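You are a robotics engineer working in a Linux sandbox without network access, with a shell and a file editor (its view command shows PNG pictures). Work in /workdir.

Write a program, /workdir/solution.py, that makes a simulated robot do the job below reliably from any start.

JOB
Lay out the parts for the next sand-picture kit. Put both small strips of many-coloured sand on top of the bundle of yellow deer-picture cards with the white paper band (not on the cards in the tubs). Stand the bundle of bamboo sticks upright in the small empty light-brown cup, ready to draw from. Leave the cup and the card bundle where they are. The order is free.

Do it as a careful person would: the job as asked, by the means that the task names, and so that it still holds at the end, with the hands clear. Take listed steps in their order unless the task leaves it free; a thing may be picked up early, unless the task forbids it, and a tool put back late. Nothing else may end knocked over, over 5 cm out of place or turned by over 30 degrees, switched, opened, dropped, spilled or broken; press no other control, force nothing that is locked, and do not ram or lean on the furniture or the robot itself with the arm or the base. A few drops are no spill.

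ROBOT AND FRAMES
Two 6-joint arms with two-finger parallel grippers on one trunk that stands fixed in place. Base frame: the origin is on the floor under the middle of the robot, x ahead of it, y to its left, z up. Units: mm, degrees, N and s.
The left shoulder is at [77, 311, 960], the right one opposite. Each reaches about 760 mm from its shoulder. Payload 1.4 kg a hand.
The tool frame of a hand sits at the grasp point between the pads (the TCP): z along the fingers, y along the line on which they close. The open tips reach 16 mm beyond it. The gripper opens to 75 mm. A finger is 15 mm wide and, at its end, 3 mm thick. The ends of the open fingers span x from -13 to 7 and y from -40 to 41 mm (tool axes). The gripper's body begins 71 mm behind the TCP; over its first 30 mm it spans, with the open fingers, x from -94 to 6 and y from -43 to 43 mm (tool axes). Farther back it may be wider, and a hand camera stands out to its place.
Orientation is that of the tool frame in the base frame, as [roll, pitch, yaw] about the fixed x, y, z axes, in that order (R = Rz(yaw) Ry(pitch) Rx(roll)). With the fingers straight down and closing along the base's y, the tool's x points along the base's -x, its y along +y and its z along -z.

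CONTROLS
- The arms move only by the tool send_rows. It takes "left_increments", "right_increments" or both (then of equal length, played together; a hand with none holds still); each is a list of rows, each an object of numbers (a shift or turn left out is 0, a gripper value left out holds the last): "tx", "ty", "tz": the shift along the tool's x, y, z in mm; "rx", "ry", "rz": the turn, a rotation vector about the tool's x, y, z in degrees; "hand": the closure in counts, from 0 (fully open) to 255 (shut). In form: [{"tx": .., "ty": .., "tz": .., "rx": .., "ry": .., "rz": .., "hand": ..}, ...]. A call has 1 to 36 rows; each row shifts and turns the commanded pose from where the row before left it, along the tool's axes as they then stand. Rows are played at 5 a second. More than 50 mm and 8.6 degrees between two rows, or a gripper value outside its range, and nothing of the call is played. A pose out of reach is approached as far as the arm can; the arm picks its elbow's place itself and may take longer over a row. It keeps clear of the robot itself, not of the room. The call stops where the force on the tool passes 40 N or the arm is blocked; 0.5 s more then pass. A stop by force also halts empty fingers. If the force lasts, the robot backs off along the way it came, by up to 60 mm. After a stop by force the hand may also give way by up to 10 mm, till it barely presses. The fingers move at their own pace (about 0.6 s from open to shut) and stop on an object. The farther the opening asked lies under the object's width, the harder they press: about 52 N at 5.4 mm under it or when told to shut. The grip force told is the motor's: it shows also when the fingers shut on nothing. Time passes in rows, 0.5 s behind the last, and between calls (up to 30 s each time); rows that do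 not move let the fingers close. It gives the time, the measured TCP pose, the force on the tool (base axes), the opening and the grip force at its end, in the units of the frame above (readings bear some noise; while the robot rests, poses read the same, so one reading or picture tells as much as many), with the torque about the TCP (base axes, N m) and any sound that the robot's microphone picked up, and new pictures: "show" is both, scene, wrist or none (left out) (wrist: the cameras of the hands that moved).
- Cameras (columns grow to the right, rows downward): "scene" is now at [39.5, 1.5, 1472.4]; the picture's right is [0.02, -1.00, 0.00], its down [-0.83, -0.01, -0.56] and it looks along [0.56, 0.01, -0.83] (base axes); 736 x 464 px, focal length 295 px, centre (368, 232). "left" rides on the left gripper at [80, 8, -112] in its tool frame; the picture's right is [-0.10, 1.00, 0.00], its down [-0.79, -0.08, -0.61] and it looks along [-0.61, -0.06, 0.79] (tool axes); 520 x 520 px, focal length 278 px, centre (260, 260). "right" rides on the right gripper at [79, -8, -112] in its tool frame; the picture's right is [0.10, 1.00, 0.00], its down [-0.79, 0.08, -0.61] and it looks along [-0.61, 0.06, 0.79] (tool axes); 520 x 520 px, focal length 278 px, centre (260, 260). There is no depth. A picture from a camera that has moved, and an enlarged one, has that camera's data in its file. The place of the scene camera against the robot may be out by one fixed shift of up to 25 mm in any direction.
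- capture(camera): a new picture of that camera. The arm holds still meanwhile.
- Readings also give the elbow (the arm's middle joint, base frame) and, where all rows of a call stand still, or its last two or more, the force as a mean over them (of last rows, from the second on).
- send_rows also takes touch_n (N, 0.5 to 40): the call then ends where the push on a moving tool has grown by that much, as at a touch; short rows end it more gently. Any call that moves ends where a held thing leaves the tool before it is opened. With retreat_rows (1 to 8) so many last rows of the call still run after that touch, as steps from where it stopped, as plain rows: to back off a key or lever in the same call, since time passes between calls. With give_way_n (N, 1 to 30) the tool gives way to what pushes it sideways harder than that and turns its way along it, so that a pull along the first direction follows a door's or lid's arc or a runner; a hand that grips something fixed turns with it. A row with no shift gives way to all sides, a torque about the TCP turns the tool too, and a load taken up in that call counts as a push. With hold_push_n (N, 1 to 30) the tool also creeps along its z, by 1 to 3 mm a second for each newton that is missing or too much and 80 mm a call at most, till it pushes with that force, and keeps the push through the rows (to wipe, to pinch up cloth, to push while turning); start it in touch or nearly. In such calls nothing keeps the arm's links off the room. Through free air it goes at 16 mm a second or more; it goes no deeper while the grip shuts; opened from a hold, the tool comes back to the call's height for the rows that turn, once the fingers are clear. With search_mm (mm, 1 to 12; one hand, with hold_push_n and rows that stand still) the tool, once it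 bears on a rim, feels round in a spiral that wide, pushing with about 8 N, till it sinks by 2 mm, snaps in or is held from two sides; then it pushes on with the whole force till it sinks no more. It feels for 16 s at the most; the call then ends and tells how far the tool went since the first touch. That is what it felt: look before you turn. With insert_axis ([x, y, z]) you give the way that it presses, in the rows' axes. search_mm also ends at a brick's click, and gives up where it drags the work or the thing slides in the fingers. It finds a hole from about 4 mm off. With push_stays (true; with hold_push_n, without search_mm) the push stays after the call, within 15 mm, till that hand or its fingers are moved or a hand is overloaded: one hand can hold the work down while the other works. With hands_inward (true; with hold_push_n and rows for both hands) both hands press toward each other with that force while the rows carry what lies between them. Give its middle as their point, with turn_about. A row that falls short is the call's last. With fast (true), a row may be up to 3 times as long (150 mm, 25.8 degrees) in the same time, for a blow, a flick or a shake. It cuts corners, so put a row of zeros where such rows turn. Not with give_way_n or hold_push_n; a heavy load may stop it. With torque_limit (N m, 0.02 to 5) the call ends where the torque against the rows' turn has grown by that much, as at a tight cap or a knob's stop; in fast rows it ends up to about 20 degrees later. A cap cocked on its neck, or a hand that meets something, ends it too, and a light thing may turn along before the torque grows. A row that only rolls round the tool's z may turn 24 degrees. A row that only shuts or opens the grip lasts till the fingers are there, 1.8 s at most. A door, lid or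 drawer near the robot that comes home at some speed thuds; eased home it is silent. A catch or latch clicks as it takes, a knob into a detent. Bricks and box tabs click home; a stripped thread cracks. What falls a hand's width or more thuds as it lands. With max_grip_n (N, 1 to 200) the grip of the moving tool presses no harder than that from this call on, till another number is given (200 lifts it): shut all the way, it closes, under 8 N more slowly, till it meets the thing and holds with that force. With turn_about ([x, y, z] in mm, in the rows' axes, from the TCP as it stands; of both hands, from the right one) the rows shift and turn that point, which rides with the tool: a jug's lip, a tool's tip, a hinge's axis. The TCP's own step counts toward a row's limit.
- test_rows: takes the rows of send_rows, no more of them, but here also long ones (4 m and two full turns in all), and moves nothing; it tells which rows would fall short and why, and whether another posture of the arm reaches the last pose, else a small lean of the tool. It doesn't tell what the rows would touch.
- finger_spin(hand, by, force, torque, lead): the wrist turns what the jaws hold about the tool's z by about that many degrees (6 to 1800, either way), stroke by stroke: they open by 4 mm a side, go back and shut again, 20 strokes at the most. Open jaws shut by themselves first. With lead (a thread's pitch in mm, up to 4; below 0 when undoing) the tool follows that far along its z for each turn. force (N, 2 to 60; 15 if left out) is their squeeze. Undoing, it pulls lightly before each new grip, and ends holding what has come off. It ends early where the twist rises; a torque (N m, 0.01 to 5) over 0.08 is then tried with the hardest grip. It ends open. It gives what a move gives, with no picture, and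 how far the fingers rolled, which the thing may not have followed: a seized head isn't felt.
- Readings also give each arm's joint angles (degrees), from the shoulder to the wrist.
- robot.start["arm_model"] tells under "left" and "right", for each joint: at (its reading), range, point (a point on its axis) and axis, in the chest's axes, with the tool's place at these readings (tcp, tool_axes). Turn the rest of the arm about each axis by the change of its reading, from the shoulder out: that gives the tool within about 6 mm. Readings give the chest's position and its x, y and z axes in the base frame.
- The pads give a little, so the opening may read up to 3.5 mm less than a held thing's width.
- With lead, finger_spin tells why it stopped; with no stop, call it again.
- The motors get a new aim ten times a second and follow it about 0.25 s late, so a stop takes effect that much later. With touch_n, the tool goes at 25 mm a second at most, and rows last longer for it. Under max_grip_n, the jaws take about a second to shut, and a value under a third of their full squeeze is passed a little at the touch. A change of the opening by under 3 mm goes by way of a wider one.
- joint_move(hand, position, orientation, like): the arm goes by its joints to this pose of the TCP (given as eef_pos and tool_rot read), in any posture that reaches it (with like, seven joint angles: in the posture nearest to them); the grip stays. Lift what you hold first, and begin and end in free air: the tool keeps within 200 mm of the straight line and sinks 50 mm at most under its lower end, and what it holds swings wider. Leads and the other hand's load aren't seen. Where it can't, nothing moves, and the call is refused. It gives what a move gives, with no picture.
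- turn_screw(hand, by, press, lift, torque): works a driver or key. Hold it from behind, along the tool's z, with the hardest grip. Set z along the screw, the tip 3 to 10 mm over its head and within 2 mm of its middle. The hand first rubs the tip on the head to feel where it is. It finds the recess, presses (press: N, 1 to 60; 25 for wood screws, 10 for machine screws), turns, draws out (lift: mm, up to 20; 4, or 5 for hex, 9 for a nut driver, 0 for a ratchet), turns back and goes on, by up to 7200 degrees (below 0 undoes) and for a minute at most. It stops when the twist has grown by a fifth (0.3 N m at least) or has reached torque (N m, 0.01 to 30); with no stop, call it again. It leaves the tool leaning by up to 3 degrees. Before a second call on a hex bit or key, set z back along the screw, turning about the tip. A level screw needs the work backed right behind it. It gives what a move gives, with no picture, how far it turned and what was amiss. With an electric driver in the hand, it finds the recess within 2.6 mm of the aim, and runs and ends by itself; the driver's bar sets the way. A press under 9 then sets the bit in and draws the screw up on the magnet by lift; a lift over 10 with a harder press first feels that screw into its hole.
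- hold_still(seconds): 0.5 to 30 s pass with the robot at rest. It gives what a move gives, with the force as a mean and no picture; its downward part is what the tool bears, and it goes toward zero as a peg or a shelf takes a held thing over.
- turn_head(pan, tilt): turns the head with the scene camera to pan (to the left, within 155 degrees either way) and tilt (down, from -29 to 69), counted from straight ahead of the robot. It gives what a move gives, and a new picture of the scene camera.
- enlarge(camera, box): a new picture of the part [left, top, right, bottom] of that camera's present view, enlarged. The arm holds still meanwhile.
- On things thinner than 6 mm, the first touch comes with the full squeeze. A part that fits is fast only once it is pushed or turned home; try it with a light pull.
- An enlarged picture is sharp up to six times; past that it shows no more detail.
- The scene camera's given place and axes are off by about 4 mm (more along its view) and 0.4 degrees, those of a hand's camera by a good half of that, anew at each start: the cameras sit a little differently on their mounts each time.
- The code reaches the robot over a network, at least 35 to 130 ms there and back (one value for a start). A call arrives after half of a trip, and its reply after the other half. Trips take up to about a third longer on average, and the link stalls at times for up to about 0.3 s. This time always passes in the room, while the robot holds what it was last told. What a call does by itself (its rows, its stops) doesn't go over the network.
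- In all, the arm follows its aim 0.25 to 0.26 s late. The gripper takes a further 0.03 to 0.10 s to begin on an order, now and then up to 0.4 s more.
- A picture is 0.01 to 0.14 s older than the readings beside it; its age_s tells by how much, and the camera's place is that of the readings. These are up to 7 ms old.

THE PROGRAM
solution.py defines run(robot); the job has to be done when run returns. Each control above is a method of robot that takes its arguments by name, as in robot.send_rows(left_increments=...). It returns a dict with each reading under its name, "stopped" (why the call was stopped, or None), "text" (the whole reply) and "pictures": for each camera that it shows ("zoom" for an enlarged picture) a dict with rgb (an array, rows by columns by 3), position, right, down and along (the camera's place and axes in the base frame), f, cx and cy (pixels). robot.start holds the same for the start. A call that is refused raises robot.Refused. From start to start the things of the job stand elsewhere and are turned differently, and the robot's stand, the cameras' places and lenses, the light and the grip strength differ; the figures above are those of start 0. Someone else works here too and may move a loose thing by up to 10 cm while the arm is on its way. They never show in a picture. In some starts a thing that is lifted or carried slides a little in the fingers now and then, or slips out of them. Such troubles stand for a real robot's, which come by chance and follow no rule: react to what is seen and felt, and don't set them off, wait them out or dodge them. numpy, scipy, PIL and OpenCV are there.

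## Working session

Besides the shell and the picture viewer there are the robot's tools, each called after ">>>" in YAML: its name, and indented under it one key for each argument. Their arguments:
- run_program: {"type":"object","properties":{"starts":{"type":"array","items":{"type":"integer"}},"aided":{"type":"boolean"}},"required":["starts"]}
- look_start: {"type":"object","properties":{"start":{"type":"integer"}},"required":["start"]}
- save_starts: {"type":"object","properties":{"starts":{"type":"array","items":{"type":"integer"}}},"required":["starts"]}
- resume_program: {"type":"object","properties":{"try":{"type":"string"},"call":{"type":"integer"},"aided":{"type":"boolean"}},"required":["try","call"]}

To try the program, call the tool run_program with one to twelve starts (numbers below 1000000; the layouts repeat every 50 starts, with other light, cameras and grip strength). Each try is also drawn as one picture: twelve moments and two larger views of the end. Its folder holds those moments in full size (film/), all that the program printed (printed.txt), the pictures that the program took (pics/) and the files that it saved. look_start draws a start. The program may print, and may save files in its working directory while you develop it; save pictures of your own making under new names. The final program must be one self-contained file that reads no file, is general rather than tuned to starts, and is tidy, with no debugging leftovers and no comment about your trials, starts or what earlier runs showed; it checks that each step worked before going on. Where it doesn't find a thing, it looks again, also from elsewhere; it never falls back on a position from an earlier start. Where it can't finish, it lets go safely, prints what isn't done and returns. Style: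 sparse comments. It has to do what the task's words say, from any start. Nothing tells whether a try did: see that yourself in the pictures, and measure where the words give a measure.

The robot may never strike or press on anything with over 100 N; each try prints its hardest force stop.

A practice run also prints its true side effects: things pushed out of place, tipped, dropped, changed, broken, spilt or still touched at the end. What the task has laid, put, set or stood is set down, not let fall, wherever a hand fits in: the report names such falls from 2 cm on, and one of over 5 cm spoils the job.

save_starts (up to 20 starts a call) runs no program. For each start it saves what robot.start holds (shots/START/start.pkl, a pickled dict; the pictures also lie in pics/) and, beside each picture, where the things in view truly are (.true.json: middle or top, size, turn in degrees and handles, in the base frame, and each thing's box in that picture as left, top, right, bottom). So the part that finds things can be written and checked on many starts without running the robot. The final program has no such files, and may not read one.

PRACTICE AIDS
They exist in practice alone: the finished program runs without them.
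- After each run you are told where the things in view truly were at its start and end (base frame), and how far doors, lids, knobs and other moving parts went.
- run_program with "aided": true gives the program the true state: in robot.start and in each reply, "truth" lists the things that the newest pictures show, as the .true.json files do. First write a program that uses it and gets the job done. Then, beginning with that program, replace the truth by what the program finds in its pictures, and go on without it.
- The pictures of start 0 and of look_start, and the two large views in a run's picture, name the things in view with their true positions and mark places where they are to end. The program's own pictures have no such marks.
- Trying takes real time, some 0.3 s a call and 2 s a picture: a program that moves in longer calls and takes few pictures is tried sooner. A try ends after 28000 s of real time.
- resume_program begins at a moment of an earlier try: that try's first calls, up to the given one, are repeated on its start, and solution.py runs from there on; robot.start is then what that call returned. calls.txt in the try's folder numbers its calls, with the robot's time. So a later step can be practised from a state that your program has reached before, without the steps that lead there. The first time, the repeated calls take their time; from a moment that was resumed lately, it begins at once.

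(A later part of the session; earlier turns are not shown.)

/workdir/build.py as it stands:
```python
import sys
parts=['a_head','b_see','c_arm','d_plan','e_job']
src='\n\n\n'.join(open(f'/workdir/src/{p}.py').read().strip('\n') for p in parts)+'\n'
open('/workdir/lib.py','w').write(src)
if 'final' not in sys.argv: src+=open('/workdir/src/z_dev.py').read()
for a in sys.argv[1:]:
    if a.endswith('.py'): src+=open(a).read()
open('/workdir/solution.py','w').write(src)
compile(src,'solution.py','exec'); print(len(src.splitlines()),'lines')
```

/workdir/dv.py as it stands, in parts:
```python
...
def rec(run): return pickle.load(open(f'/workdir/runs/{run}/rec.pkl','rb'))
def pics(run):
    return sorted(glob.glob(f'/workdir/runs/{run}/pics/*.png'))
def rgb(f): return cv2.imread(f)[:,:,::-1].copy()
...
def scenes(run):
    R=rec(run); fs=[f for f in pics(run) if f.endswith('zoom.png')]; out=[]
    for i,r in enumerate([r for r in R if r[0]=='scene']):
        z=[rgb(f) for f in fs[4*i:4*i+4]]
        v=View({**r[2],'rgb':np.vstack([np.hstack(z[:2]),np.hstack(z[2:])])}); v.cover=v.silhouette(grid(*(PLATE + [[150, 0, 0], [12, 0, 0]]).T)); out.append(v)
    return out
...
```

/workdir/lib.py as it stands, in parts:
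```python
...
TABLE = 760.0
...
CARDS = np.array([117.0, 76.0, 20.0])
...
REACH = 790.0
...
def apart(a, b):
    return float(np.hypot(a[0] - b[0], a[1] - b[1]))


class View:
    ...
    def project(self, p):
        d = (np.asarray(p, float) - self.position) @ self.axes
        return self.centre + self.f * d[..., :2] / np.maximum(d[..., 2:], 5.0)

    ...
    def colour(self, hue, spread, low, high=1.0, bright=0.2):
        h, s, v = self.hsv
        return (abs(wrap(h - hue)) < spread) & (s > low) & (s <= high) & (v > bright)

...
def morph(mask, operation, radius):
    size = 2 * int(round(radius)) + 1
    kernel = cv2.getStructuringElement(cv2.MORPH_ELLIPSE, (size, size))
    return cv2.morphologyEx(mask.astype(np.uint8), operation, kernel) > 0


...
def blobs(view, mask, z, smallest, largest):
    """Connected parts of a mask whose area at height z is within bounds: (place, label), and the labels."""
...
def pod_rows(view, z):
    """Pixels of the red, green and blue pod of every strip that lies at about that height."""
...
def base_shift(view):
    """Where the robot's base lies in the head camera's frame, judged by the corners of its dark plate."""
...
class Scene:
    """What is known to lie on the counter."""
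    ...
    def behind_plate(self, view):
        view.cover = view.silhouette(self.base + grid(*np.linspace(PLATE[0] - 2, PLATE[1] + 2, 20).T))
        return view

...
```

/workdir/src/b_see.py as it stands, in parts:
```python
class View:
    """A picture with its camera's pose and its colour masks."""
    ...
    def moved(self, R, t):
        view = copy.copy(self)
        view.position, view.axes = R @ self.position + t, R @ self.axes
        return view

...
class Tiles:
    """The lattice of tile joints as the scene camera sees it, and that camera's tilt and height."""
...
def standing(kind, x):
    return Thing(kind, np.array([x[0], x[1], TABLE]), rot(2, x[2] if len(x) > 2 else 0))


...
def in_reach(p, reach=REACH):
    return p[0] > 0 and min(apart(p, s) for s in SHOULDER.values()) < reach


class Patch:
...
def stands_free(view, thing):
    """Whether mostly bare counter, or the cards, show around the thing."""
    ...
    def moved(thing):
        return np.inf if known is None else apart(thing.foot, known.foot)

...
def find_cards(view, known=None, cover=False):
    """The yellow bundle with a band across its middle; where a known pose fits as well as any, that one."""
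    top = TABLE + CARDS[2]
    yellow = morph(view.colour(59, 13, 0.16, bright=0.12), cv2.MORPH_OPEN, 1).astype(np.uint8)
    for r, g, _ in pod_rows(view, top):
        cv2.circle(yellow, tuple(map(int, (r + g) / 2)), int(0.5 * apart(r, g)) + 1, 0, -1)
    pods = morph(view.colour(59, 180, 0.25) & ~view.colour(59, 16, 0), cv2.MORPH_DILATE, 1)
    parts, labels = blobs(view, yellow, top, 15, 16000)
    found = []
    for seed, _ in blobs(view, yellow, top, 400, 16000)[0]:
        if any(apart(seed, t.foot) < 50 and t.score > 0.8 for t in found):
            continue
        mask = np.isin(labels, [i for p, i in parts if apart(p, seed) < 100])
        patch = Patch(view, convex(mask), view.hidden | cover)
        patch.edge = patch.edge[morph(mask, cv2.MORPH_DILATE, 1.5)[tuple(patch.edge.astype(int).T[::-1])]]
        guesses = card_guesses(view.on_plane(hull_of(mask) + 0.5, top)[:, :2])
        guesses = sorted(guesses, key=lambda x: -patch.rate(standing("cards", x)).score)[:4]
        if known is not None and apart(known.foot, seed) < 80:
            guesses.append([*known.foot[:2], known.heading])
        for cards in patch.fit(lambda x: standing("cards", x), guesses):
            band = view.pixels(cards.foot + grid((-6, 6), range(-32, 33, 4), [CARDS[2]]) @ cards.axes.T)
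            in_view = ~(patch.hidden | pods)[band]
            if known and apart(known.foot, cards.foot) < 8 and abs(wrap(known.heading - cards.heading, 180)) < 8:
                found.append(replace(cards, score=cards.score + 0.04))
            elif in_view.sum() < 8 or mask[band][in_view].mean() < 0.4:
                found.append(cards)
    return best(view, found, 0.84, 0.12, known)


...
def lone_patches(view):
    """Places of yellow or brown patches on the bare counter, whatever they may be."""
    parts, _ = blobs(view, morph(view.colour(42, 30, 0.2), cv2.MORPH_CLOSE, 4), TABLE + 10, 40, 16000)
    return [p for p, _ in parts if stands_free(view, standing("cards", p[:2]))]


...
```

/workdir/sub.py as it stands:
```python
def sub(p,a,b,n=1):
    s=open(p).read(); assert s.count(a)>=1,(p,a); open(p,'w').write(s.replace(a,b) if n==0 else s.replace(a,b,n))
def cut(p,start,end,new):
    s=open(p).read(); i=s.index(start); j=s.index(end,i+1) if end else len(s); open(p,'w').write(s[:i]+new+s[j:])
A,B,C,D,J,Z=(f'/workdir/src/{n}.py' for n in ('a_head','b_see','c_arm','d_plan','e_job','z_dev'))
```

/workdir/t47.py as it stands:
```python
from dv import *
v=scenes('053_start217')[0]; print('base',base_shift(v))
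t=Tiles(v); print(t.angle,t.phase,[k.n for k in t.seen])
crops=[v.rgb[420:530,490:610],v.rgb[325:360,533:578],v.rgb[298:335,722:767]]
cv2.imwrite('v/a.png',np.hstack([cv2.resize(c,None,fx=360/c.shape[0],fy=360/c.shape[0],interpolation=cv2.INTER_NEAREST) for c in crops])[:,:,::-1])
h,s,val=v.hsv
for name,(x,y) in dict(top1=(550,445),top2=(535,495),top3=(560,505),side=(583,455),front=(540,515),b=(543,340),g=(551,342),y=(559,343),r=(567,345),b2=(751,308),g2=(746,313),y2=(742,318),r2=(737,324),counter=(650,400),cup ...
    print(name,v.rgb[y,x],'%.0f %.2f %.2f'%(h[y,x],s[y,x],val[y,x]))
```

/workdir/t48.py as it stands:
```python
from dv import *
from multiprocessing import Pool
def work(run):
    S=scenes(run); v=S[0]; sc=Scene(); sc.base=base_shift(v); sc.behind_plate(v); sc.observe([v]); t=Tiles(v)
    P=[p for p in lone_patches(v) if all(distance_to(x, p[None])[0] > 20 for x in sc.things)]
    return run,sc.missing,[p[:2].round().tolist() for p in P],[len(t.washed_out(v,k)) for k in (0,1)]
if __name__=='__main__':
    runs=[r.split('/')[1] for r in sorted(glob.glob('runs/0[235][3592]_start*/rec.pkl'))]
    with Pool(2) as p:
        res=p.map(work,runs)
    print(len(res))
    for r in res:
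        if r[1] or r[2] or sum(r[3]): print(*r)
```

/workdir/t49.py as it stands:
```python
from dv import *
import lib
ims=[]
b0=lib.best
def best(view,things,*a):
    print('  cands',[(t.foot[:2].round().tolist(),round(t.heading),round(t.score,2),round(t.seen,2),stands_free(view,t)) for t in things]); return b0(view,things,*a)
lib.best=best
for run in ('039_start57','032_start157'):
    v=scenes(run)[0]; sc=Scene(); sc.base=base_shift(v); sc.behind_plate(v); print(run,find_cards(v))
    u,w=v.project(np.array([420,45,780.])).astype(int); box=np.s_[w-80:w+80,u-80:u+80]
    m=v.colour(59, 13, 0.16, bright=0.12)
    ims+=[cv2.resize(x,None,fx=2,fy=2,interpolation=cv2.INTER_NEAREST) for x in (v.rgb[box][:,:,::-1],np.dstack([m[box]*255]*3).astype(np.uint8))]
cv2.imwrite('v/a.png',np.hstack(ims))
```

```bash
cd /workdir; cat > t50.py <<'EOF'
from dv import *
import lib
ims=[]
for run in ('039_start57','032_start157'):
    v=scenes(run)[0]; sc=Scene(); sc.base=base_shift(v); sc.behind_plate(v)
    top = TABLE + CARDS[2]
    yellow = morph(v.colour(59, 13, 0.16, bright=0.12), cv2.MORPH_OPEN, 1).astype(np.uint8)
    y0=yellow.copy()
    rows=pod_rows(v, top); print(rows)
    for r, g, _ in rows:
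        cv2.circle(yellow, tuple(map(int, (r + g) / 2)), int(0.5 * apart(r, g)) + 1, 0, -1)
    parts,labels=blobs(v,yellow,top,15,16000)
    print([(p.round(),(labels==i).sum()) for p,i in parts if apart(p,(420,45))<200])
    u,w=v.project(np.array([420,45,780.])).astype(int); box=np.s_[w-80:w+80,u-80:u+80]
    ims+=[cv2.resize(x,None,fx=3,fy=3,interpolation=cv2.INTER_NEAREST) for x in (v.rgb[box][:,:,::-1],np.dstack([y0[box]*255,yellow[box]*255,yellow[box]*255]).astype(np.uint8))]
cv2.imwrite('v/a.png',np.vstack([np.hstack(ims[:2]),np.hstack(ims[2:])]))
EOF
python3 t50.py; python3 t49.py; python3 t50.py >/dev/null
```

```text
[array([[672.1, 296.2],
       [662.4, 307.5],
       [658. , 313.7]]), array([[733.3, 397.5],
       [734.4, 382. ],
       [732.8, 374.2]])]
[(array([505.,  15., 780.]), np.int64(12)), (array([445.,  40., 780.]), np.int64(2004)), (array([376.,  66., 780.]), np.int64(2509))]
[array([[686.5, 273.4],
       [675.8, 286.4],
       [670.8, 293.2]]), array([[757.9, 387.9],
       [759.1, 370.2],
       [757. , 361.3]])]
[(array([516., -12., 780.]), np.int64(17)), (array([456.,  13., 780.]), np.int64(2531)), (array([387.,  39., 780.]), np.int64(3192))]
  cands [([413.0, 55.0], 158, np.float64(0.83), np.float64(1.02), np.True_), ([413.0, 55.0], 158, np.float64(0.83), np.float64(1.02), np.True_)]
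039_start57 None
  cands [([424.0, 26.0], 159, np.float64(0.83), np.float64(1.03), np.True_), ([424.0, 26.0], -21, np.float64(0.83), np.float64(1.03), np.True_), ([424.0, 26.0], 159, np.float64(0.83), np.float64(1.03), np.True_)]
032_start157 None
```

View /workdir/v/a.png

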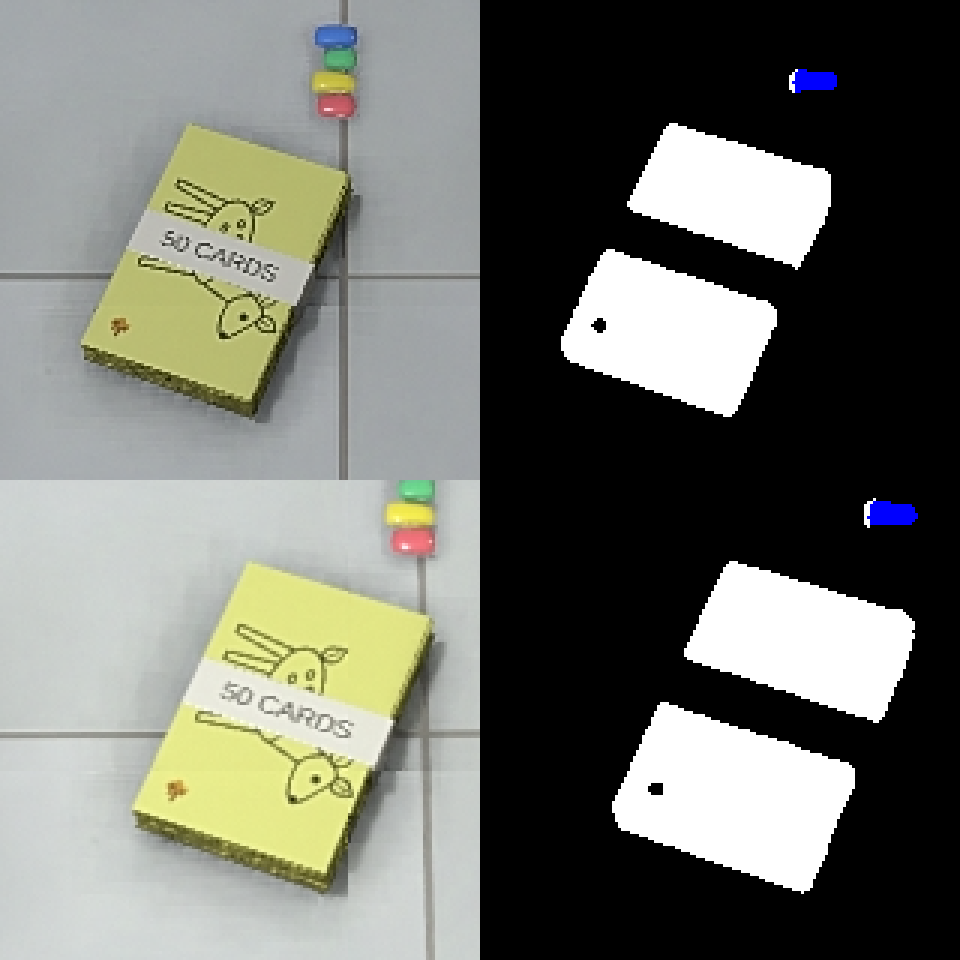

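```bash
cd /workdir; cat > e9.py <<'EOF'
from sub import *
sub(B,'''    yellow = morph(view.colour(59, 13, 0.16, bright=0.12), cv2.MORPH_OPEN, 1).astype(np.uint8)
    for r, g, _ in pod_rows(view, top):
        cv2.circle(yellow, tuple(map(int, (r + g) / 2)), int(0.5 * apart(r, g)) + 1, 0, -1)
''','''    yellow = view.colour(59, 13, 0.16, bright=0.12).astype(np.uint8)
    for r, g, _ in pod_rows(view, top):
        cv2.circle(yellow, tuple(map(int, (r + g) / 2)), int(0.6 * apart(r, g)) + 1, 0, -1)
    yellow = morph(yellow, cv2.MORPH_OPEN, 1)
''')
sub(B,'''    parts, _ = blobs(view, morph(view.colour(42, 30, 0.2), cv2.MORPH_CLOSE, 4), TABLE + 10, 40, 16000)
    return [p for p, _ in parts if stands_free(view, standing("cards", p[:2]))]
''','''    parts, _ = blobs(view, morph(view.colour(42, 30, 0.2, bright=0.7), cv2.MORPH_CLOSE, 4), TABLE + 10, 40, 16000)
    return [p for p, _ in parts if in_reach(p, REACH - 60) and stands_free(view, standing("cards", p[:2]))]
''')
EOF
python3 e9.py; python3 build.py; python3 t49.py; time python3 t48.py; cat t27.py
```

```text
1648 lines
  cands [([414.0, 56.0], 159, np.float64(0.95), np.float64(1.03), np.True_)]
039_start57 Thing(kind='cards', foot=array([414.4,  56.2, 760. ]), axes=array([[-0.9, -0.4,  0. ],
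       [ 0.4, -0.9,  0. ],
       [ 0. ,  0. ,  1. ]]), score=np.float64(0.9467687377603703), seen=np.float64(1.0257596172084664))
  cands [([425.0, 27.0], 158, np.float64(0.95), np.float64(1.02), np.True_)]
032_start157 Thing(kind='cards', foot=array([424.9,  27.3, 760. ]), axes=array([[-0.9, -0.4,  0. ],
       [ 0.4, -0.9,  0. ],
       [ 0. ,  0. ,  1. ]]), score=np.float64(0.9494920993227991), seen=np.float64(1.0202600975150287))
70
022_start10 [] [[630.0, -610.0]] [170, 211]
022_start24 [] [] [7, 4]
023_start11 [] [[670.0, -450.0]] [146, 234]
023_start24 [] [] [7, 5]
032_start126 [] [[365.0, 596.0], [370.0, 745.0]] [0, 0]
032_start127 [] [[721.0, -408.0]] [9, 27]
033_start161 [] [[710.0, -364.0]] [4, 24]
053_start1013 [] [[770.0, 203.0], [768.0, 159.0], [634.0, -448.0]] [385, 495]
053_start1019 [] [] [260, 379]
053_start1033 [] [] [184, 182]
053_start1047 [] [[764.0, 413.0]] [0, 0]
053_start1064 [] [] [0, 3]
053_start217 ['cards', 'cup', 'strip', 'strip'] [[636.0, -15.0], [590.0, 248.0], [482.0, -130.0], [409.0, 190.0], [330.0, 221.0], [275.0, -599.0], [277.0, 79.0], [239.0, 75.0]] [1012, 970]
from dv import *
import sys
from multiprocessing import Pool
def work(run):
    out=[]; R=rec(run); calls={r[1]:r for r in R if r[0]=='call'}; S=scenes(run); sc=Scene(); sc.base=sh=base_shift(S[0])
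    heads=[r for r in R if r[0]=='call' and r[2]=='turn_head']
    items=[('H',c,v,None) for c,v in list(zip(heads,S))[:4]]+[('W',calls[l['n']],l['view'],l) for l in looks(run)[:9]]
    for kind,c,v,l in items:
        sc.behind_plate(v); tr=c[4].get('truth',[])
        for f,name in((find_cup,'stick cup'),(find_sticks,'stick bundle'),(find_cards,'card bundle')):
            T=[np.array(t.get('centre',t.get('top')))+sh for t in tr if t['name']==name]
            near=bool(T) and (l is None or apart(T[0],l['pose'].p)<70)
            if l and l['load'] is not None:
                if f is find_sticks: continue
                t=f(v,None,v.silhouette(l['pose'].carries(l['load']).grown(1.15)))
            else: t=f(v)
            if t is None:
                if near: out.append(f'{run} {kind} {c[1]} MISSED {name}')
            elif not T or apart(t.middle,T[0])>7: out.append(f'{run} {kind} {c[1]} {name} off {apart(t.middle,T[0]) if T else -1:.0f} at {t.foot[:2]} sc{t.score:.2f} seen{t.seen:.2f} {"NEAR" if near else ""}')
    return out
if __name__=='__main__':
    runs={}
    for r in sorted(glob.glob('runs/01[03567]_start*')): runs[r.split('start')[1]]=r.split('/')[1]
    with Pool(2) as p: print('\n'.join(sum(p.map(work,list(runs.values())),[])))
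real	2m5.118s
user	3m39.387s
sys	0m14.658s
```

```bash
cd /workdir; sed -i 's/t\.seen\]/t.known]/' t47.py; awk 'length>120' src/[a-e]_*.py; time python3 t27.py > /tmp/t27_new.txt; wc -l /tmp/t27_new.txt; grep -c MISSED /tmp/t27_new.txt; grep "card" /tmp/t27_new.txt | head -40
```

```text
34 /tmp/t27_new.txt
26
010_start7 W 11 card bundle off 30 at [426.1  50. ] sc0.95 seen0.17 
016_start1 W 50 MISSED card bundle
013_start11 W 35 card bundle off 13 at [364.7 128.1] sc0.85 seen0.79 
013_start13 W 9 card bundle off 653 at [ 837.6 -243.7] sc0.87 seen0.31 
015_start16 W 30 card bundle off 29 at [480.3 216.6] sc0.93 seen0.23 
015_start16 W 33 card bundle off 29 at [479.9 216.6] sc0.93 seen0.19 
015_start16 W 42 card bundle off 29 at [479.8 216.6] sc0.90 seen0.14 
016_start17 W 53 MISSED card bundle
017_start22 W 77 MISSED card bundle
017_start5 W 78 MISSED card bundle
017_start51 W 51 card bundle off 9 at [192.4 270.3] sc0.86 seen0.67 NEAR
real	2m28.362s
user	4m34.107s
sys	0m13.864s
```

>>> run_program:
  starts: [217,200,1013,207,1,26]
  aided: true

```text
start 217: the program ran to its end; ended at 2331 s after 912 calls; force stops 1, the hardest at 40 N; side effects: stick cup tipped; stick cup was pushed out of place; stick bundle was dropped, not set down; stick cup was dropped, not set down; picture: runs/054_start217/film.png
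truly, at the start (base frame, mm): sand strip middle [625.0, 285.0, 763.0], turned 75.0 degrees; card bundle middle [399.0, 257.0, 770.0], turned 174.0 degrees; sand strip middle [674.0, 2.0, 763.0], turned -35.0 degrees; stick bundle middle [451.0, -321.0, 792.0], turned 30.0 degrees; stick cup top [509.0, -111.0, 764.0], turned -170.0 degrees; stick cup middle [509.0, -111.0, 784.0], turned -170.0 degrees
truly, at the end (base frame, mm): sand strip middle [380.0, 281.0, 783.0], turned 84.0 degrees; card bundle middle [400.0, 258.0, 770.0], turned 174.0 degrees; sand strip middle [674.0, 2.0, 763.0], turned -35.0 degrees; stick bundle middle [98.0, -502.0, 16.0], turned 68.0 degrees
truly, parts that move: top stock drawer slides from 0 (shut) to 475 (open) mm: 0 at the start, 0 to 0 on the way, 0 at the end; second stock drawer slides from 0 (shut) to 475 (open) mm: 0 at the start, 0 to 0 on the way, 0 at the end
Trying again: the sand strip is not where it was.
Trying again: the left arm did not get there: stopped in row 10 (left hand): the force on the tool passed its limit at 40 N (the readings are from after the stop); the commanded pose is now the measured one.
Trying again: the sand strip is not where it was.
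Trying again: the sand strip is not where it was.
Trying again: the sand strip is not where it was.
Trying again: the sand strip is not where it was.
Trying again: the fingers did not get down beside the sand strip.
Trying again: the right arm did not get there: held up.
Trying again: the fingers did not get down beside the sand strip.
Trying again: the sand strip is not where it was.
Trying again: the left hand cannot take the sand strip.
Trying again: the left hand cannot take the sand strip.
Trying again: the fingers did not get down beside the sand strip.
Not done: a cup was not found.
Not done: a stick bundle was not found.
Not done: a sand strip is not in its place.
Not done: a sand strip is not in its place.

start 200: the program ran to its end; ended at 153 s after 96 calls; force stops 0; side effects: none; picture: runs/054_start200/film.png
truly, at the start (base frame, mm): sand strip middle [635.0, 292.0, 763.0], turned -120.0 degrees; card bundle middle [438.0, 96.0, 770.0], turned -102.0 degrees; sand strip middle [612.0, 49.0, 763.0], turned -66.0 degrees; stick bundle middle [409.0, -224.0, 792.0], turned 177.0 degrees; stick cup top [535.0, -171.0, 764.0], turned -93.0 degrees; stick cup middle [535.0, -171.0, 784.0], turned -93.0 degrees
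truly, at the end (base frame, mm): sand strip middle [434.0, 75.0, 783.0], turned 168.0 degrees; card bundle middle [438.0, 96.0, 770.0], turned -102.0 degrees; sand strip middle [442.0, 123.0, 783.0], turned -11.0 degrees; stick bundle middle [534.0, -170.0, 796.0], turned 177.0 degrees; stick cup top [535.0, -171.0, 764.0], turned -93.0 degrees
truly, parts that move: top stock drawer slides from 0 (shut) to 475 (open) mm: 0 at the start, 0 to 0 on the way, 0 at the end; second stock drawer slides from 0 (shut) to 475 (open) mm: 0 at the start, 0 to 0 on the way, 0 at the end

start 1013: the program ran to its end; ended at 157 s after 93 calls; force stops 0; side effects: none; picture: runs/054_start1013/film.png
truly, at the start (base frame, mm): sand strip middle [475.0, 118.0, 763.0], turned -39.0 degrees; card bundle middle [270.0, 93.0, 770.0], turned 51.0 degrees; sand strip middle [566.0, -70.0, 763.0], turned 111.0 degrees; stick bundle middle [447.0, -206.0, 792.0], turned -42.0 degrees; stick cup top [364.0, -147.0, 764.0], turned -96.0 degrees; stick cup middle [364.0, -147.0, 784.0], turned -96.0 degrees; green mat middle [548.0, 436.0, 761.0]; small usb plug middle [396.0, 727.0, 763.0], turned -30.0 degrees
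truly, at the end (base frame, mm): sand strip middle [278.0, 106.0, 783.0], turned -39.0 degrees; card bundle middle [270.0, 93.0, 770.0], turned 51.0 degrees; sand strip middle [253.0, 73.0, 783.0], turned 155.0 degrees; stick bundle middle [364.0, -146.0, 796.0], turned -27.0 degrees; stick cup top [364.0, -147.0, 764.0], turned -96.0 degrees

start 207: the program ran to its end; ended at 211 s after 114 calls; force stops 0; side effects: none; picture: runs/054_start207/film.png
truly, at the start (base frame, mm): sand strip middle [669.0, 97.0, 763.0], turned 150.0 degrees; card bundle middle [410.0, 42.0, 770.0], turned 159.0 degrees; sand strip middle [519.0, -7.0, 763.0], turned -1.0 degrees; stick bundle middle [441.0, -228.0, 792.0], turned 65.0 degrees; stick cup top [499.0, -122.0, 764.0], turned 19.0 degrees; stick cup middle [499.0, -122.0, 784.0], turned 19.0 degrees; top stock drawer middle [490.0, -170.0, 614.0], slid to 0.0 (shut 0.0, open 475.0)
truly, at the end (base frame, mm): sand strip middle [410.0, 102.0, 783.0], turned 63.0 degrees; card bundle middle [394.0, 107.0, 770.0], turned 153.0 degrees; sand strip middle [371.0, 121.0, 783.0], turned 63.0 degrees; stick bundle middle [497.0, -123.0, 796.0], turned 65.0 degrees; stick cup top [499.0, -122.0, 764.0], turned 19.0 degrees
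truly, parts that move: top stock drawer slides from 0 (shut) to 475 (open) mm: 0 at the start, 0 to 0 on the way, 0 at the end; second stock drawer slides from 0 (shut) to 475 (open) mm: 0 at the start, 0 to 0 on the way, 0 at the end; third stock drawer slides from 0 (shut) to 475 (open) mm: 0 at the start, 0 to 0 on the way, 0 at the end
Trying again: the left arm did not get there: held up.

start 1: the program ran to its end; ended at 201 s after 98 calls; force stops 0; side effects: none; picture: runs/054_start1/film.png
truly, at the start (base frame, mm): sand strip middle [291.0, 474.0, 763.0], turned 8.0 degrees; card bundle middle [201.0, 279.0, 770.0], turned 17.0 degrees; sand strip middle [343.0, 374.0, 763.0], turned 36.0 degrees; stick bundle middle [363.0, 35.0, 792.0], turned 89.0 degrees; stick cup top [442.0, 162.0, 764.0], turned 27.0 degrees; stick cup middle [442.0, 162.0, 784.0], turned 27.0 degrees
truly, at the end (base frame, mm): sand strip middle [198.0, 275.0, 783.0], turned -73.0 degrees; card bundle middle [201.0, 279.0, 770.0], turned 16.0 degrees; sand strip middle [239.0, 292.0, 783.0], turned -71.0 degrees; stick bundle middle [442.0, 162.0, 796.0], turned 119.0 degrees; stick cup top [442.0, 162.0, 764.0], turned 27.0 degrees; green mat middle [114.0, 731.0, 761.0]
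truly, parts that move: top stock drawer slides from 0 (shut) to 475 (open) mm: 0 at the start, 0 to 0 on the way, 0 at the end; second stock drawer slides from 0 (shut) to 475 (open) mm: 0 at the start, 0 to 0 on the way, 0 at the end

start 26: the program ran to its end; ended at 181 s after 106 calls; force stops 0; side effects: none; picture: runs/054_start26/film.png
truly, at the start (base frame, mm): sand strip middle [454.0, 239.0, 763.0], turned 29.0 degrees; card bundle middle [379.0, 33.0, 770.0], turned -62.0 degrees; sand strip middle [607.0, 155.0, 763.0], turned 83.0 degrees; stick bundle middle [539.0, -250.0, 792.0], turned 145.0 degrees; stick cup top [624.0, -140.0, 764.0], turned 21.0 degrees; green mat middle [362.0, 413.0, 761.0]; stick cup middle [624.0, -140.0, 784.0], turned 21.0 degrees
truly, at the end (base frame, mm): sand strip middle [359.0, 60.0, 783.0], turned 29.0 degrees; card bundle middle [379.0, 33.0, 770.0], turned -62.0 degrees; sand strip middle [379.0, 28.0, 783.0], turned 27.0 degrees; stick bundle middle [608.0, -141.0, 796.0], turned 157.0 degrees; stick cup top [612.0, -141.0, 764.0], turned 25.0 degrees; large usb plug middle [-35.0, 749.0, 763.0], turned -45.0 degrees; green mat middle [362.0, 413.0, 761.0]
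truly, parts that move: top stock drawer slides from 0 (shut) to 475 (open) mm: 0 at the start, 0 to 0 on the way, 0 at the end; second stock drawer slides from 0 (shut) to 475 (open) mm: 0 at the start, 0 to 0 on the way, 0 at the end
```

```bash
cd /workdir; head -120 runs/054_start217/log.txt | cut -c1-230; grep -n "held up" -B12 -A6 runs/054_start207/log.txt | cut -c1-200
```

```text
  1 t4 l survey>park>travel                       via0 p[  43.   516.5 1039.2] err[ 2.  -0.2  3.5] tip262.4 F[0.4 3.5 2.4] o75.2
  2 t8 r survey>park>travel                       via0 p[  40.7 -516.7 1036.5] err[-0.3  0.   0.8] tip259.8 F[ 0.2 -0.4  0.3] o74.9
      truth sand strip [625.0, 285.0, 763.0] 75.0 0
      truth card bundle [399.0, 257.0, 770.0] 174.0 0
      truth sand strip [674.0, 2.0, 763.0] -35.0 0
      truth stick bundle [451.0, -321.0, 792.0] 30.0 0
     find_cards None 0.5s
     find_cup None 0.5s
     find_sticks sticks [ 449.2 -351.7  760. ] h0 z[  0.   0. 100.] sc0.93 seen1.07 0.2s
     find_strips []
  8 t19 r survey>search>look_at>travel             via0 p[ 461.1 -153.1  912.2] err[ 2.2 -1.8 -2. ] tip135.5 F[-4.1 -2.5 -0.8] o74.9
      truth sand strip [625.0, 285.0, 763.0] 75.0 0
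      truth card bundle [399.0, 257.0, 770.0] 174.0 0
      truth sand strip [674.0, 2.0, 763.0] -35.0 0
      truth stick bundle [451.0, -321.0, 792.0] 30.0 0
      truth stick cup [509.0, -111.0, 784.0] -170.0 0
  9 look#0 o74.9 aligned=True off[  0.3   0.9  -2.2   1.3   3.   -1.9  13.5 -16.3   7.9] p[ 490.2 -150.6  923.6] shift[-3.4 -0.8  2.3] n2 0.3s
     find_cards None 0.1s
     find_cup cup [ 533.1 -131.1  760. ] h0 z[  0.   0. 100.] sc0.91 seen1.04 0.1s
     find_strips []
     find_strips ['strip [707.5 -12.6 760. ] h-32 z[  0.   0. 100.] sc1.06 seen1.00', 'strip [653.8 285.8 760. ] h75 z[  0.   0. 100.] sc1.13 seen1.00']
 10 t25 r survey>search>look_at>travel             via0 p[ 275.  -618.8  920.2] err[-2.2 -1.9  0.2] tip144.2 F[ 3.8 -4.4  0.5] o74.9
      truth sand strip [625.0, 285.0, 763.0] 75.0 0
      truth card bundle [399.0, 257.0, 770.0] 174.0 0
      truth sand strip [674.0, 2.0, 763.0] -35.0 0
      truth stick bundle [451.0, -321.0, 792.0] 30.0 0
 11 look#1 o74.9 aligned=True off[ -0.6   2.8  -3.9   1.6   3.3  -2.5   1.8 -12.8  11.9] p[ 259.8 -623.8  918.8] shift[-3.5 -0.8  2. ] n3 0.2s
     find_cards None 0.0s
     find_strips []
     find_strips ['strip [707.5 -12.6 760. ] h-32 z[  0.   0. 100.] sc1.06 seen1.00', 'strip [653.8 285.8 760. ] h75 z[  0.   0. 100.] sc1.13 seen1.00']
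     find_strips []
 12 t31 r survey>search>look_at>travel             via0 p[581.5 -55.4 890.1] err[2.6 0.2 0.2] tip113.5 F[-14.4  -7.7  -1.4] o74.9
      truth sand strip [625.0, 285.0, 763.0] 75.0 0
      truth card bundle [399.0, 257.0, 770.0] 174.0 0
      truth sand strip [674.0, 2.0, 763.0] -35.0 0
      truth stick bundle [451.0, -321.0, 792.0] 30.0 0
      truth stick cup [509.0, -111.0, 784.0] -170.0 0
 13 look#2 o74.9 aligned=True off[ -0.1   2.7  -4.2   1.3   3.5  -2.4   0.8 -11.3  12.4] p[580.6 -47.2 894.3] shift[-3.4 -0.8  2.1] n4 0.2s
     find_cards None 0.0s
     find_strips []
     find_strips ['strip [707.5 -12.6 760. ] h-32 z[  0.   0. 100.] sc1.06 seen1.00', 'strip [653.8 285.8 760. ] h75 z[  0.   0. 100.] sc1.13 seen1.00']
     find_strips []
     find_strips ['strip [704.5 -14.3 760. ] h-32 z[  0.   0. 100.] sc1.10 seen1.00', 'strip [651.4 285.7 760. ] h75 z[  0.   0. 100.] sc1.17 seen1.00']
 14 t38 r survey>search>park>travel                via0 p[  29.8 -537.4 1058.7] err[1.2 0.7 1.8] tip282.0 F[ 1.8  0.9 -1.1] o74.9
 15 t43 l survey>search>look_at>travel             via0 p[207.8  64.3 917.1] err[-2.2  1.2 -2.9] tip141.1 F[-0.3  0.8  2.4] o75.2
      truth sand strip [625.0, 285.0, 763.0] 75.0 0
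      truth card bundle [399.0, 257.0, 770.0] 174.0 0
      truth sand strip [674.0, 2.0, 763.0] -35.0 0
      truth stick bundle [451.0, -321.0, 792.0] 30.0 0
      truth stick cup [509.0, -111.0, 784.0] -170.0 0
 16 look#3 o75.2 aligned=False off[  0.    0.    0.    0.    0.    0.  -10.  -24.5   0. ] p[207.6  64.  917.1] shift[-3.  -1.1  0.3] n2 0.2s
 17 t46 l survey>search>look_at>travel             via0 p[274.9 100.9 920.3] err[0.1 1.4 0.3] tip144.3 F[-3.6  2.2 -0.4] o75.2
      truth sand strip [625.0, 285.0, 763.0] 75.0 0
      truth card bundle [399.0, 257.0, 770.0] 174.0 0
      truth sand strip [674.0, 2.0, 763.0] -35.0 0
      truth stick bundle [451.0, -321.0, 792.0] 30.0 0
      truth stick cup [509.0, -111.0, 784.0] -170.0 0
 18 look#4 o75.2 aligned=True off[ -0.   -0.   -0.1  -0.7  -3.5   1.6  -7.6 -20.9  -1.2] p[286.9 111.4 920. ] shift[-3.2 -1.2  0.2] n3 0.4s
     find_cards cards [391.9 246.9 760. ] h-0 z[  0.   0. 100.] sc0.95 seen1.01 0.2s
     find_strips []
     find_strips ['strip [707.5 -12.6 760. ] h-32 z[  0.   0. 100.] sc1.06 seen1.00', 'strip [653.8 285.8 760. ] h75 z[  0.   0. 100.] sc1.13 seen1.00']
     find_strips []
     find_strips ['strip [704.5 -14.3 760. ] h-32 z[  0.   0. 100.] sc1.10 seen1.00', 'strip [651.4 285.7 760. ] h75 z[  0.   0. 100.] sc1.17 seen1.00']
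     find_strips []
 19 t52 l survey>search>park>travel                via0 p[  22.4  501.3 1041.2] err[0.6 3.5 5.9] tip264.4 F[0.3 2.  1.9] o75.2
     plan 24 slots ('right', Grasp(cost=0.36, width=30.0, spare=36, turn=0, lean=15, ahead=0, height=49, skew=0.0)) 2.1s
 20 t58 r bring>look_at>travel                     via0 p[ 433.2 -352.6  937.1] err[ 3.9 -0.8  0.1] tip161.1 F[-5.8  0.2 -1.4] o74.9
      truth sand strip [625.0, 285.0, 763.0] 75.0 0
      truth card bundle [399.0, 257.0, 770.0] 174.0 0
      truth sand strip [674.0, 2.0, 763.0] -35.0 0
      truth stick bundle [451.0, -321.0, 792.0] 30.0 0
      truth stick cup [509.0, -111.0, 784.0] -170.0 0
 21 look#5 o74.9 aligned=True off[ -0.7   3.3  -5.    1.1   3.   -2.7   0.5 -11.2  14.9] p[ 437.1 -355.2  938.5] shift[-3.5 -0.8  2.1] n5 0.3s
     find_sticks sticks [ 472.  -350.1  760. ] h0 z[  0.   0. 100.] sc0.91 seen1.06 0.2s
     plan 24 slots ('right', Grasp(cost=0.36, width=30.0, spare=36, turn=0, lean=15, ahead=0, height=49, skew=0.0)) 1.8s
 22 t63 r bring>take>travel                        via0 p[ 468.5 -352.6  880.4] err[ 0.7 -2.6  2.5] tip103.5 F[ 8.3 -2.5 -1.1] o74.9
      truth sand strip [625.0, 285.0, 763.0] 75.0 0
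      truth card bundle [399.0, 257.0, 770.0] 174.0 0
      truth sand strip [674.0, 2.0, 763.0] -35.0 0
      truth stick bundle [451.0, -321.0, 792.0] 30.0 0
      truth stick cup [509.0, -111.0, 784.0] -170.0 0
 23 look#6 o74.9 aligned=True off[ -0.8   4.2  -5.3   1.3   2.5  -3.    0.9 -11.7  13.6] p[ 467.6 -352.6  873.6] shift[-3.6 -0.8  2.2] n6 0.4s
     find_sticks sticks [ 473.9 -349.1  760. ] h0 z[  0.   0. 100.] sc0.87 seen1.04 0.2s
 25 t66 r bring>take>settle>line                   via0 p[ 469.4 -353.7  851.9] err[-0.1 -4.6 -2. ] tip75.0 F[ 0.7 -0.6  2.1] o66.2
 26 t68 r bring>take>settle>line                   via0 p[ 468.7 -351.8  854.5] err[-0.8 -2.7  0.6] tip77.6 F[ 2.2 -0.7 -0.8] o66.2
 27 t68 r bring>take>settle>line                   via0 p[ 469.  -351.5  854. ] err[-0.5 -2.4  0.1] tip77.1 F[-2.5  0.7  0.3] o66.2
 28 t69 r bring>take>settle>line                   via0 p[ 470.3 -350.   854.4] err[ 0.7 -1.   0.5] tip77.5 F[6.4 0.1 0.2] o66.2
 29 t70 r bring>take>lower>line                    via0 p[ 467.2 -349.7  842.3] err[-2.3 -0.6 -2. ] tip65.5 F[-0.2 -0.4  2. ] o66.2
 30 t72 r bring>take>lower>line                    via0 p[ 468.8 -349.   831.3] err[-0.8  0.1 -1. ] tip54.5 F[-1.1 -0.1  3. ] o66.2
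 31 t72 r bring>take>lower>line                    via0 p[ 469.3 -350.6  825.2] err[-0.2 -1.5 -0.7] tip48.3 F[-0.5  0.2  1.8] o66.2
     lowered to -0.7
 32 t74 r bring>take>settle>line                   via0 p[ 469.2 -349.5  825.3] err[-0.3 -0.4 -0.6] tip48.4 F[ 3.  -1.2 -2.6] o66.2
    grip True o28.7
 35 t80 r bring>take>lift                          via1 p[ 470.7 -349.1  863.3] err[1.4 0.4 1.7] tip86.4 F[ 4.4 -1.7 -2.7] o28.7
 36 t83 r bring>put>travel                         via2 p[ 528.7 -134.4  904.2] err[-0.6 -0.7  1.6] tip127.3 F[8.2 3.  1.4] o28.7
      truth sand strip [625.0, 285.0, 763.0] 75.0 0
      truth card bundle [399.0, 257.0, 770.0] 174.0 0
      truth sand strip [674.0, 2.0, 763.0] -35.0 0
      truth stick bundle [512.0, -113.0, 874.0] 60.0 0
      truth stick cup [509.0, -111.0, 784.0] -170.0 0
 37 look#7 o28.7 aligned=True off[ -0.9   3.9  -5.7   1.8   2.6  -3.2   3.4 -10.5  14.6] p[ 531.8 -135.2  909.7] shift[-3.6 -0.8  2.2] n6 0.4s
     find_cup cup [ 533.  -131.4  760. ] h0 z[  0.   0. 100.] sc0.95 seen0.94 0.1s
 38 t86 r bring>put>settle>line                    via0 p[ 529.  -134.5  882.3] err[-0.2 -0.5 -1.3] tip105.4 F[7.5 1.9 0.5] o28.7
 39 t87 r bring>put>lower>line                     via0 p[ 528.8 -134.3  870.3] err[-0.4 -0.2 -2. ] tip93.4 F[1.4 0.9 1.1] o28.7
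 40 t88 r bring>put>lower>line                     via0 p[ 528.5 -134.6  860. ] err[-0.8 -0.5 -0.3] tip83.1 F[-2.  -1.4  0.9] o28.7
 41 t89 r bring>put>lower>line                     via0 p[ 529.4 -134.   850.4] err[0.1 0.1 0.4] tip73.6 F[ 0.3 -0.6  1.5] o28.7
 42 t91 r bring>put>lower>line                     via0 p[ 528.5 -134.6  839.2] err[-0.7 -0.5 -1.2] tip62.3 F[ 0.4 -0.2  1.7] o28.7
 43 t92 r bring>put>lower>line                     via0 p[ 529.8 -133.8  831. ] err[0.5 0.2 2.4] tip54.1 F[4.5 0.4 3.8] o28.7
 44 t93 r bring>put>lower>line                     via0 p[ 530.1 -134.7  830.7] err[ 0.8 -0.7  2.2] tip53.8 F[-2.9 -0.6  2.6] o28.7
     lowered to 2.2
 45 t94 r bring>put>release>line                   via0 p[ 529.5 -134.2  832. ] err[-0.5  0.5 -0.3] tip55.1 F[ 0.5 -0.8 -0.2] o28.7
 47 t102 r bring>put>lift                           via1 p[ 529.5 -134.3  879.6] err[-0.1 -0.3 -2.6] tip102.7 F[-2.  -0.2 -3.3] o31.5
 48 t107 r survey>park>travel                       via0 p[  29.1 -539.2 1063.2] err[-0.3  2.3  2.5] tip286.5 F[ 0.5 -2.6  2.7] o31.6
      truth sand strip [625.0, 285.0, 763.0] 75.0 0
      truth card bundle [399.0, 257.0, 770.0] 174.0 0
      truth sand strip [674.0, 2.0, 763.0] -35.0 0
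      truth stick bundle [34.0, -507.0, 1005.0] -64.0 7
      truth stick cup [34.0, -508.0, 993.0] 66.0 7
     find_cards None 0.5s
     find_cup None 0.3s
139-      truth stick bundle [497.0, -123.0, 796.0] 65.0 0
140-      truth stick cup [499.0, -122.0, 784.0] 19.0 0
141- 73 look#8 o75.1 aligned=True off[ 1.1  0.5 -0.1  0.9  0.6 -1.4 13.1 15.6  1.8] p[360.4 211.9 911.1] shift[2.7 4.1 0.8] n1 0.3s
142- 74 t145 l bring>look_at>travel                     via0 p[600.5 162.3 883.7] err[1.6 2.5 0.8] tip107.1 F[-11.5   3.1  -1.3] o75.1
143-      truth sand strip [669.0, 97.0, 763.0] 150.0 0
144-      truth card bundle [394.0, 107.0, 770.0] 153.0 0
145-      truth sand strip [371.0, 121.0, 783.0] 63.0 0
146-      truth stick bundle [497.0, -123.0, 796.0] 65.0 0
147-      truth stick cup [499.0, -122.0, 784.0] 19.0 0
148- 75 look#9 o75.1 aligned=True off[ 0.2  0.1  0.2  1.3  0.5 -2.  15.5 18.9  1.2] p[597.9 157.5 884.1] shift[2.7 4.1 0.8] n1 0.2s
149-     find_strips ['strip [680.  114.1 760. ] h150 z[  0.   0. 100.] sc1.03 seen1.00']
150-     plan 276 slots ('left', Grasp(cost=2.6776859504132235, width=np.float64(23.0), spare=20, turn=180, lean=36, ahead=0, height=0.5, skew=0)) 0.4s
151:  !! SETBACK in move the left arm did not get there: held up
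152- 78 t155 l survey>park>travel                       via0 p[  59.7  527.3 1037.7] err[ 0.2 -2.5  1.9] tip261.1 F[1.2 4.4 2.9] o75.1
153-      truth sand strip [669.0, 97.0, 763.0] 150.0 0
154-      truth card bundle [394.0, 107.0, 770.0] 153.0 0
155-      truth sand strip [371.0, 121.0, 783.0] 63.0 0
156-      truth stick bundle [497.0, -123.0, 796.0] 65.0 0
157-     find_cards cards [405.1 123.9 760. ] h153 z[  0.   0. 100.] sc1.01 seen1.02 0.5s
```

```bash
cd /workdir; cat > t51.py <<'EOF'
from dv import *
v=scenes('054_start217')[0]
cv2.imwrite('v/a.png',v.rgb[:,:,::-1])
EOF
python3 t51.py
```

```text
(no output)
```

View /workdir/v/a.png

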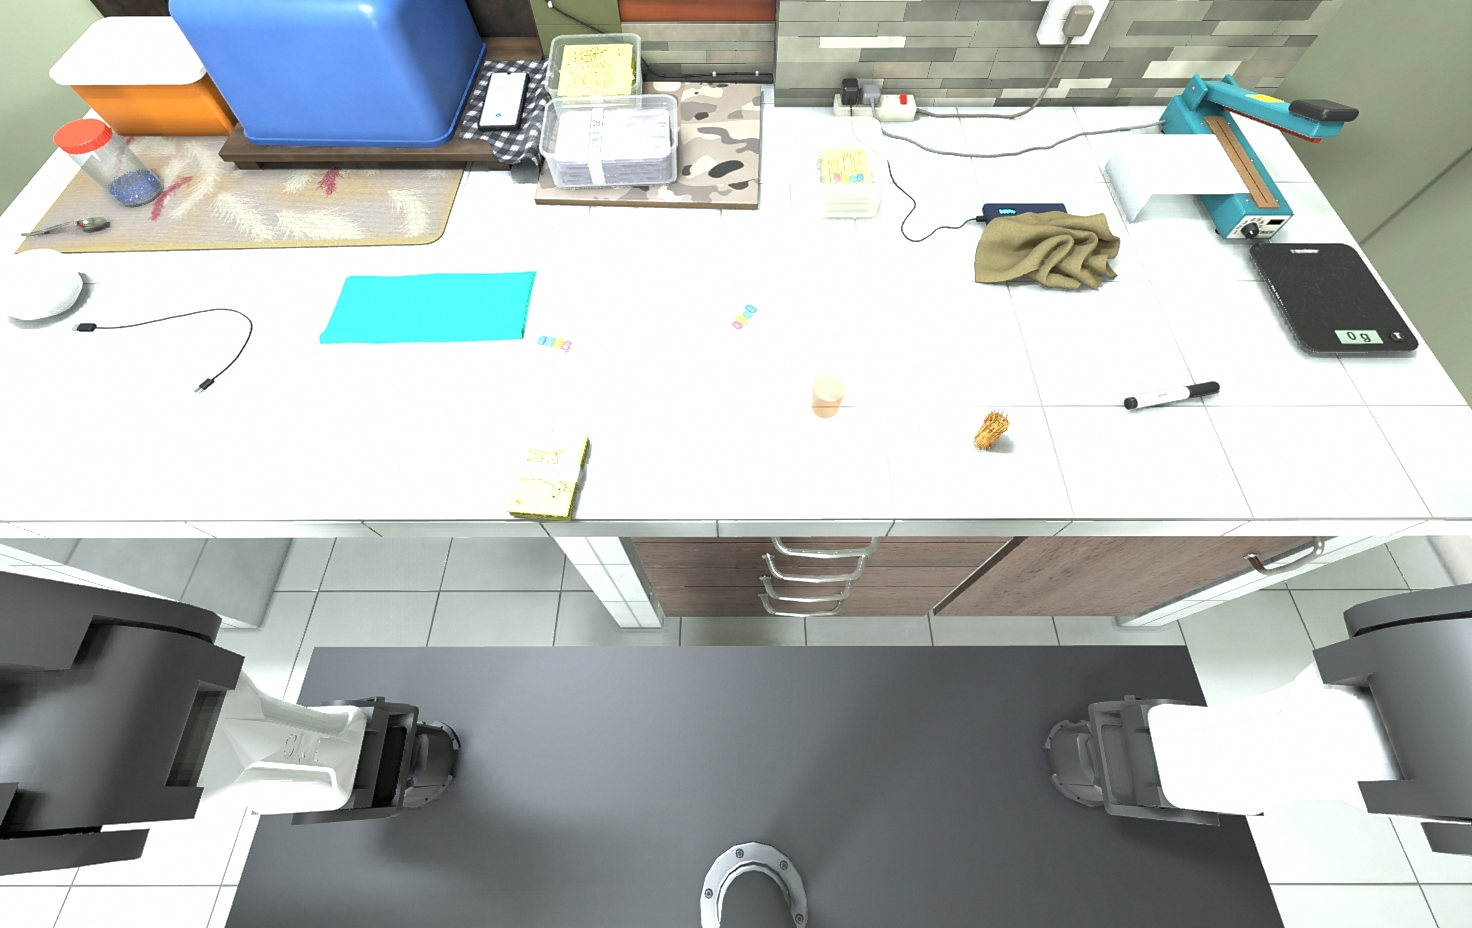

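```bash
cd /workdir; ls -d runs/*_start17 runs/*_start67 runs/*_start117 runs/*_start167 runs/*_start217; cat > t52.py <<'EOF'
from dv import *
import sys
def raw(run):
    R=rec(run); fs=[f for f in pics(run) if f.endswith('zoom.png')]
    z=[rgb(f) for f in fs[:4]]
    h=[r for r in R if r[0]=='call' and r[2]=='turn_head'][0][4]['pictures']['scene']
    zz=[r for r in R if r[0]=='call' and r[2]=='enlarge'][0][4]['pictures']['zoom']
    return View({**h,'rgb':np.vstack([np.hstack(z[:2]),np.hstack(z[2:])]),**{k:zz[k] for k in('f','cx','cy')}})
if __name__=='__main__':
  for run in sys.argv[1:]:
    v=raw(run); t=Tiles(v); R,tt=t.correction
    c=v.moved(R,tt)
    print(run,'angle %.2f'%t.angle,'phase',np.array(t.phase),'tilt',Rotation.from_matrix(R).as_rotvec(degrees=True)*10,'dz',c.position-v.position,'base',base_shift(c))
  im=v.rgb[:,:,::-1].copy()
  for k in (0,1):
    P=t.known[k].data
    for u in c.project(np.c_[P,np.full(len(P),TABLE)]).astype(int): cv2.circle(im,tuple(map(int,u)),1,(255*k,0,255-255*k),-1)
  cv2.imwrite('v/a.png',im)
EOF
python3 t52.py $(ls -d runs/*_start17 runs/*_start67 runs/*_start117 runs/*_start167 | while read d; do [ -f $d/rec.pkl ] && basename $d; done | tail -3) 054_start217
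```

```text
runs/007_start17
runs/015_start17
runs/016_start17
runs/020_start67
runs/021_start67
runs/029_start117
runs/030_start117
runs/032_start167
runs/039_start67
runs/043_start217
runs/044_start217
runs/053_start217
runs/054_start217
030_start117 angle -0.03 phase [52.2 48.5] tilt [-2.6  1.9  0. ] dz [ 0.  -0.  -2.1] base [17.5  9.8  0. ]
032_start167 angle -0.18 phase [32.7 51.7] tilt [ 0.8 -2.1  0. ] dz [0.  0.  0.9] base [-3.5 13.   0. ]
039_start67 angle 0.26 phase [34.8 23.8] tilt [-3.9 -5.1  0. ] dz [0.  0.  2.1] base [  0.5 -13.8   0. ]
054_start217 angle 90.28 phase [ 22.7 125.1] tilt [-6.  -0.3  0. ] dz [ 0.   0.  15.7] base [-10.  -24.5   0. ]
```

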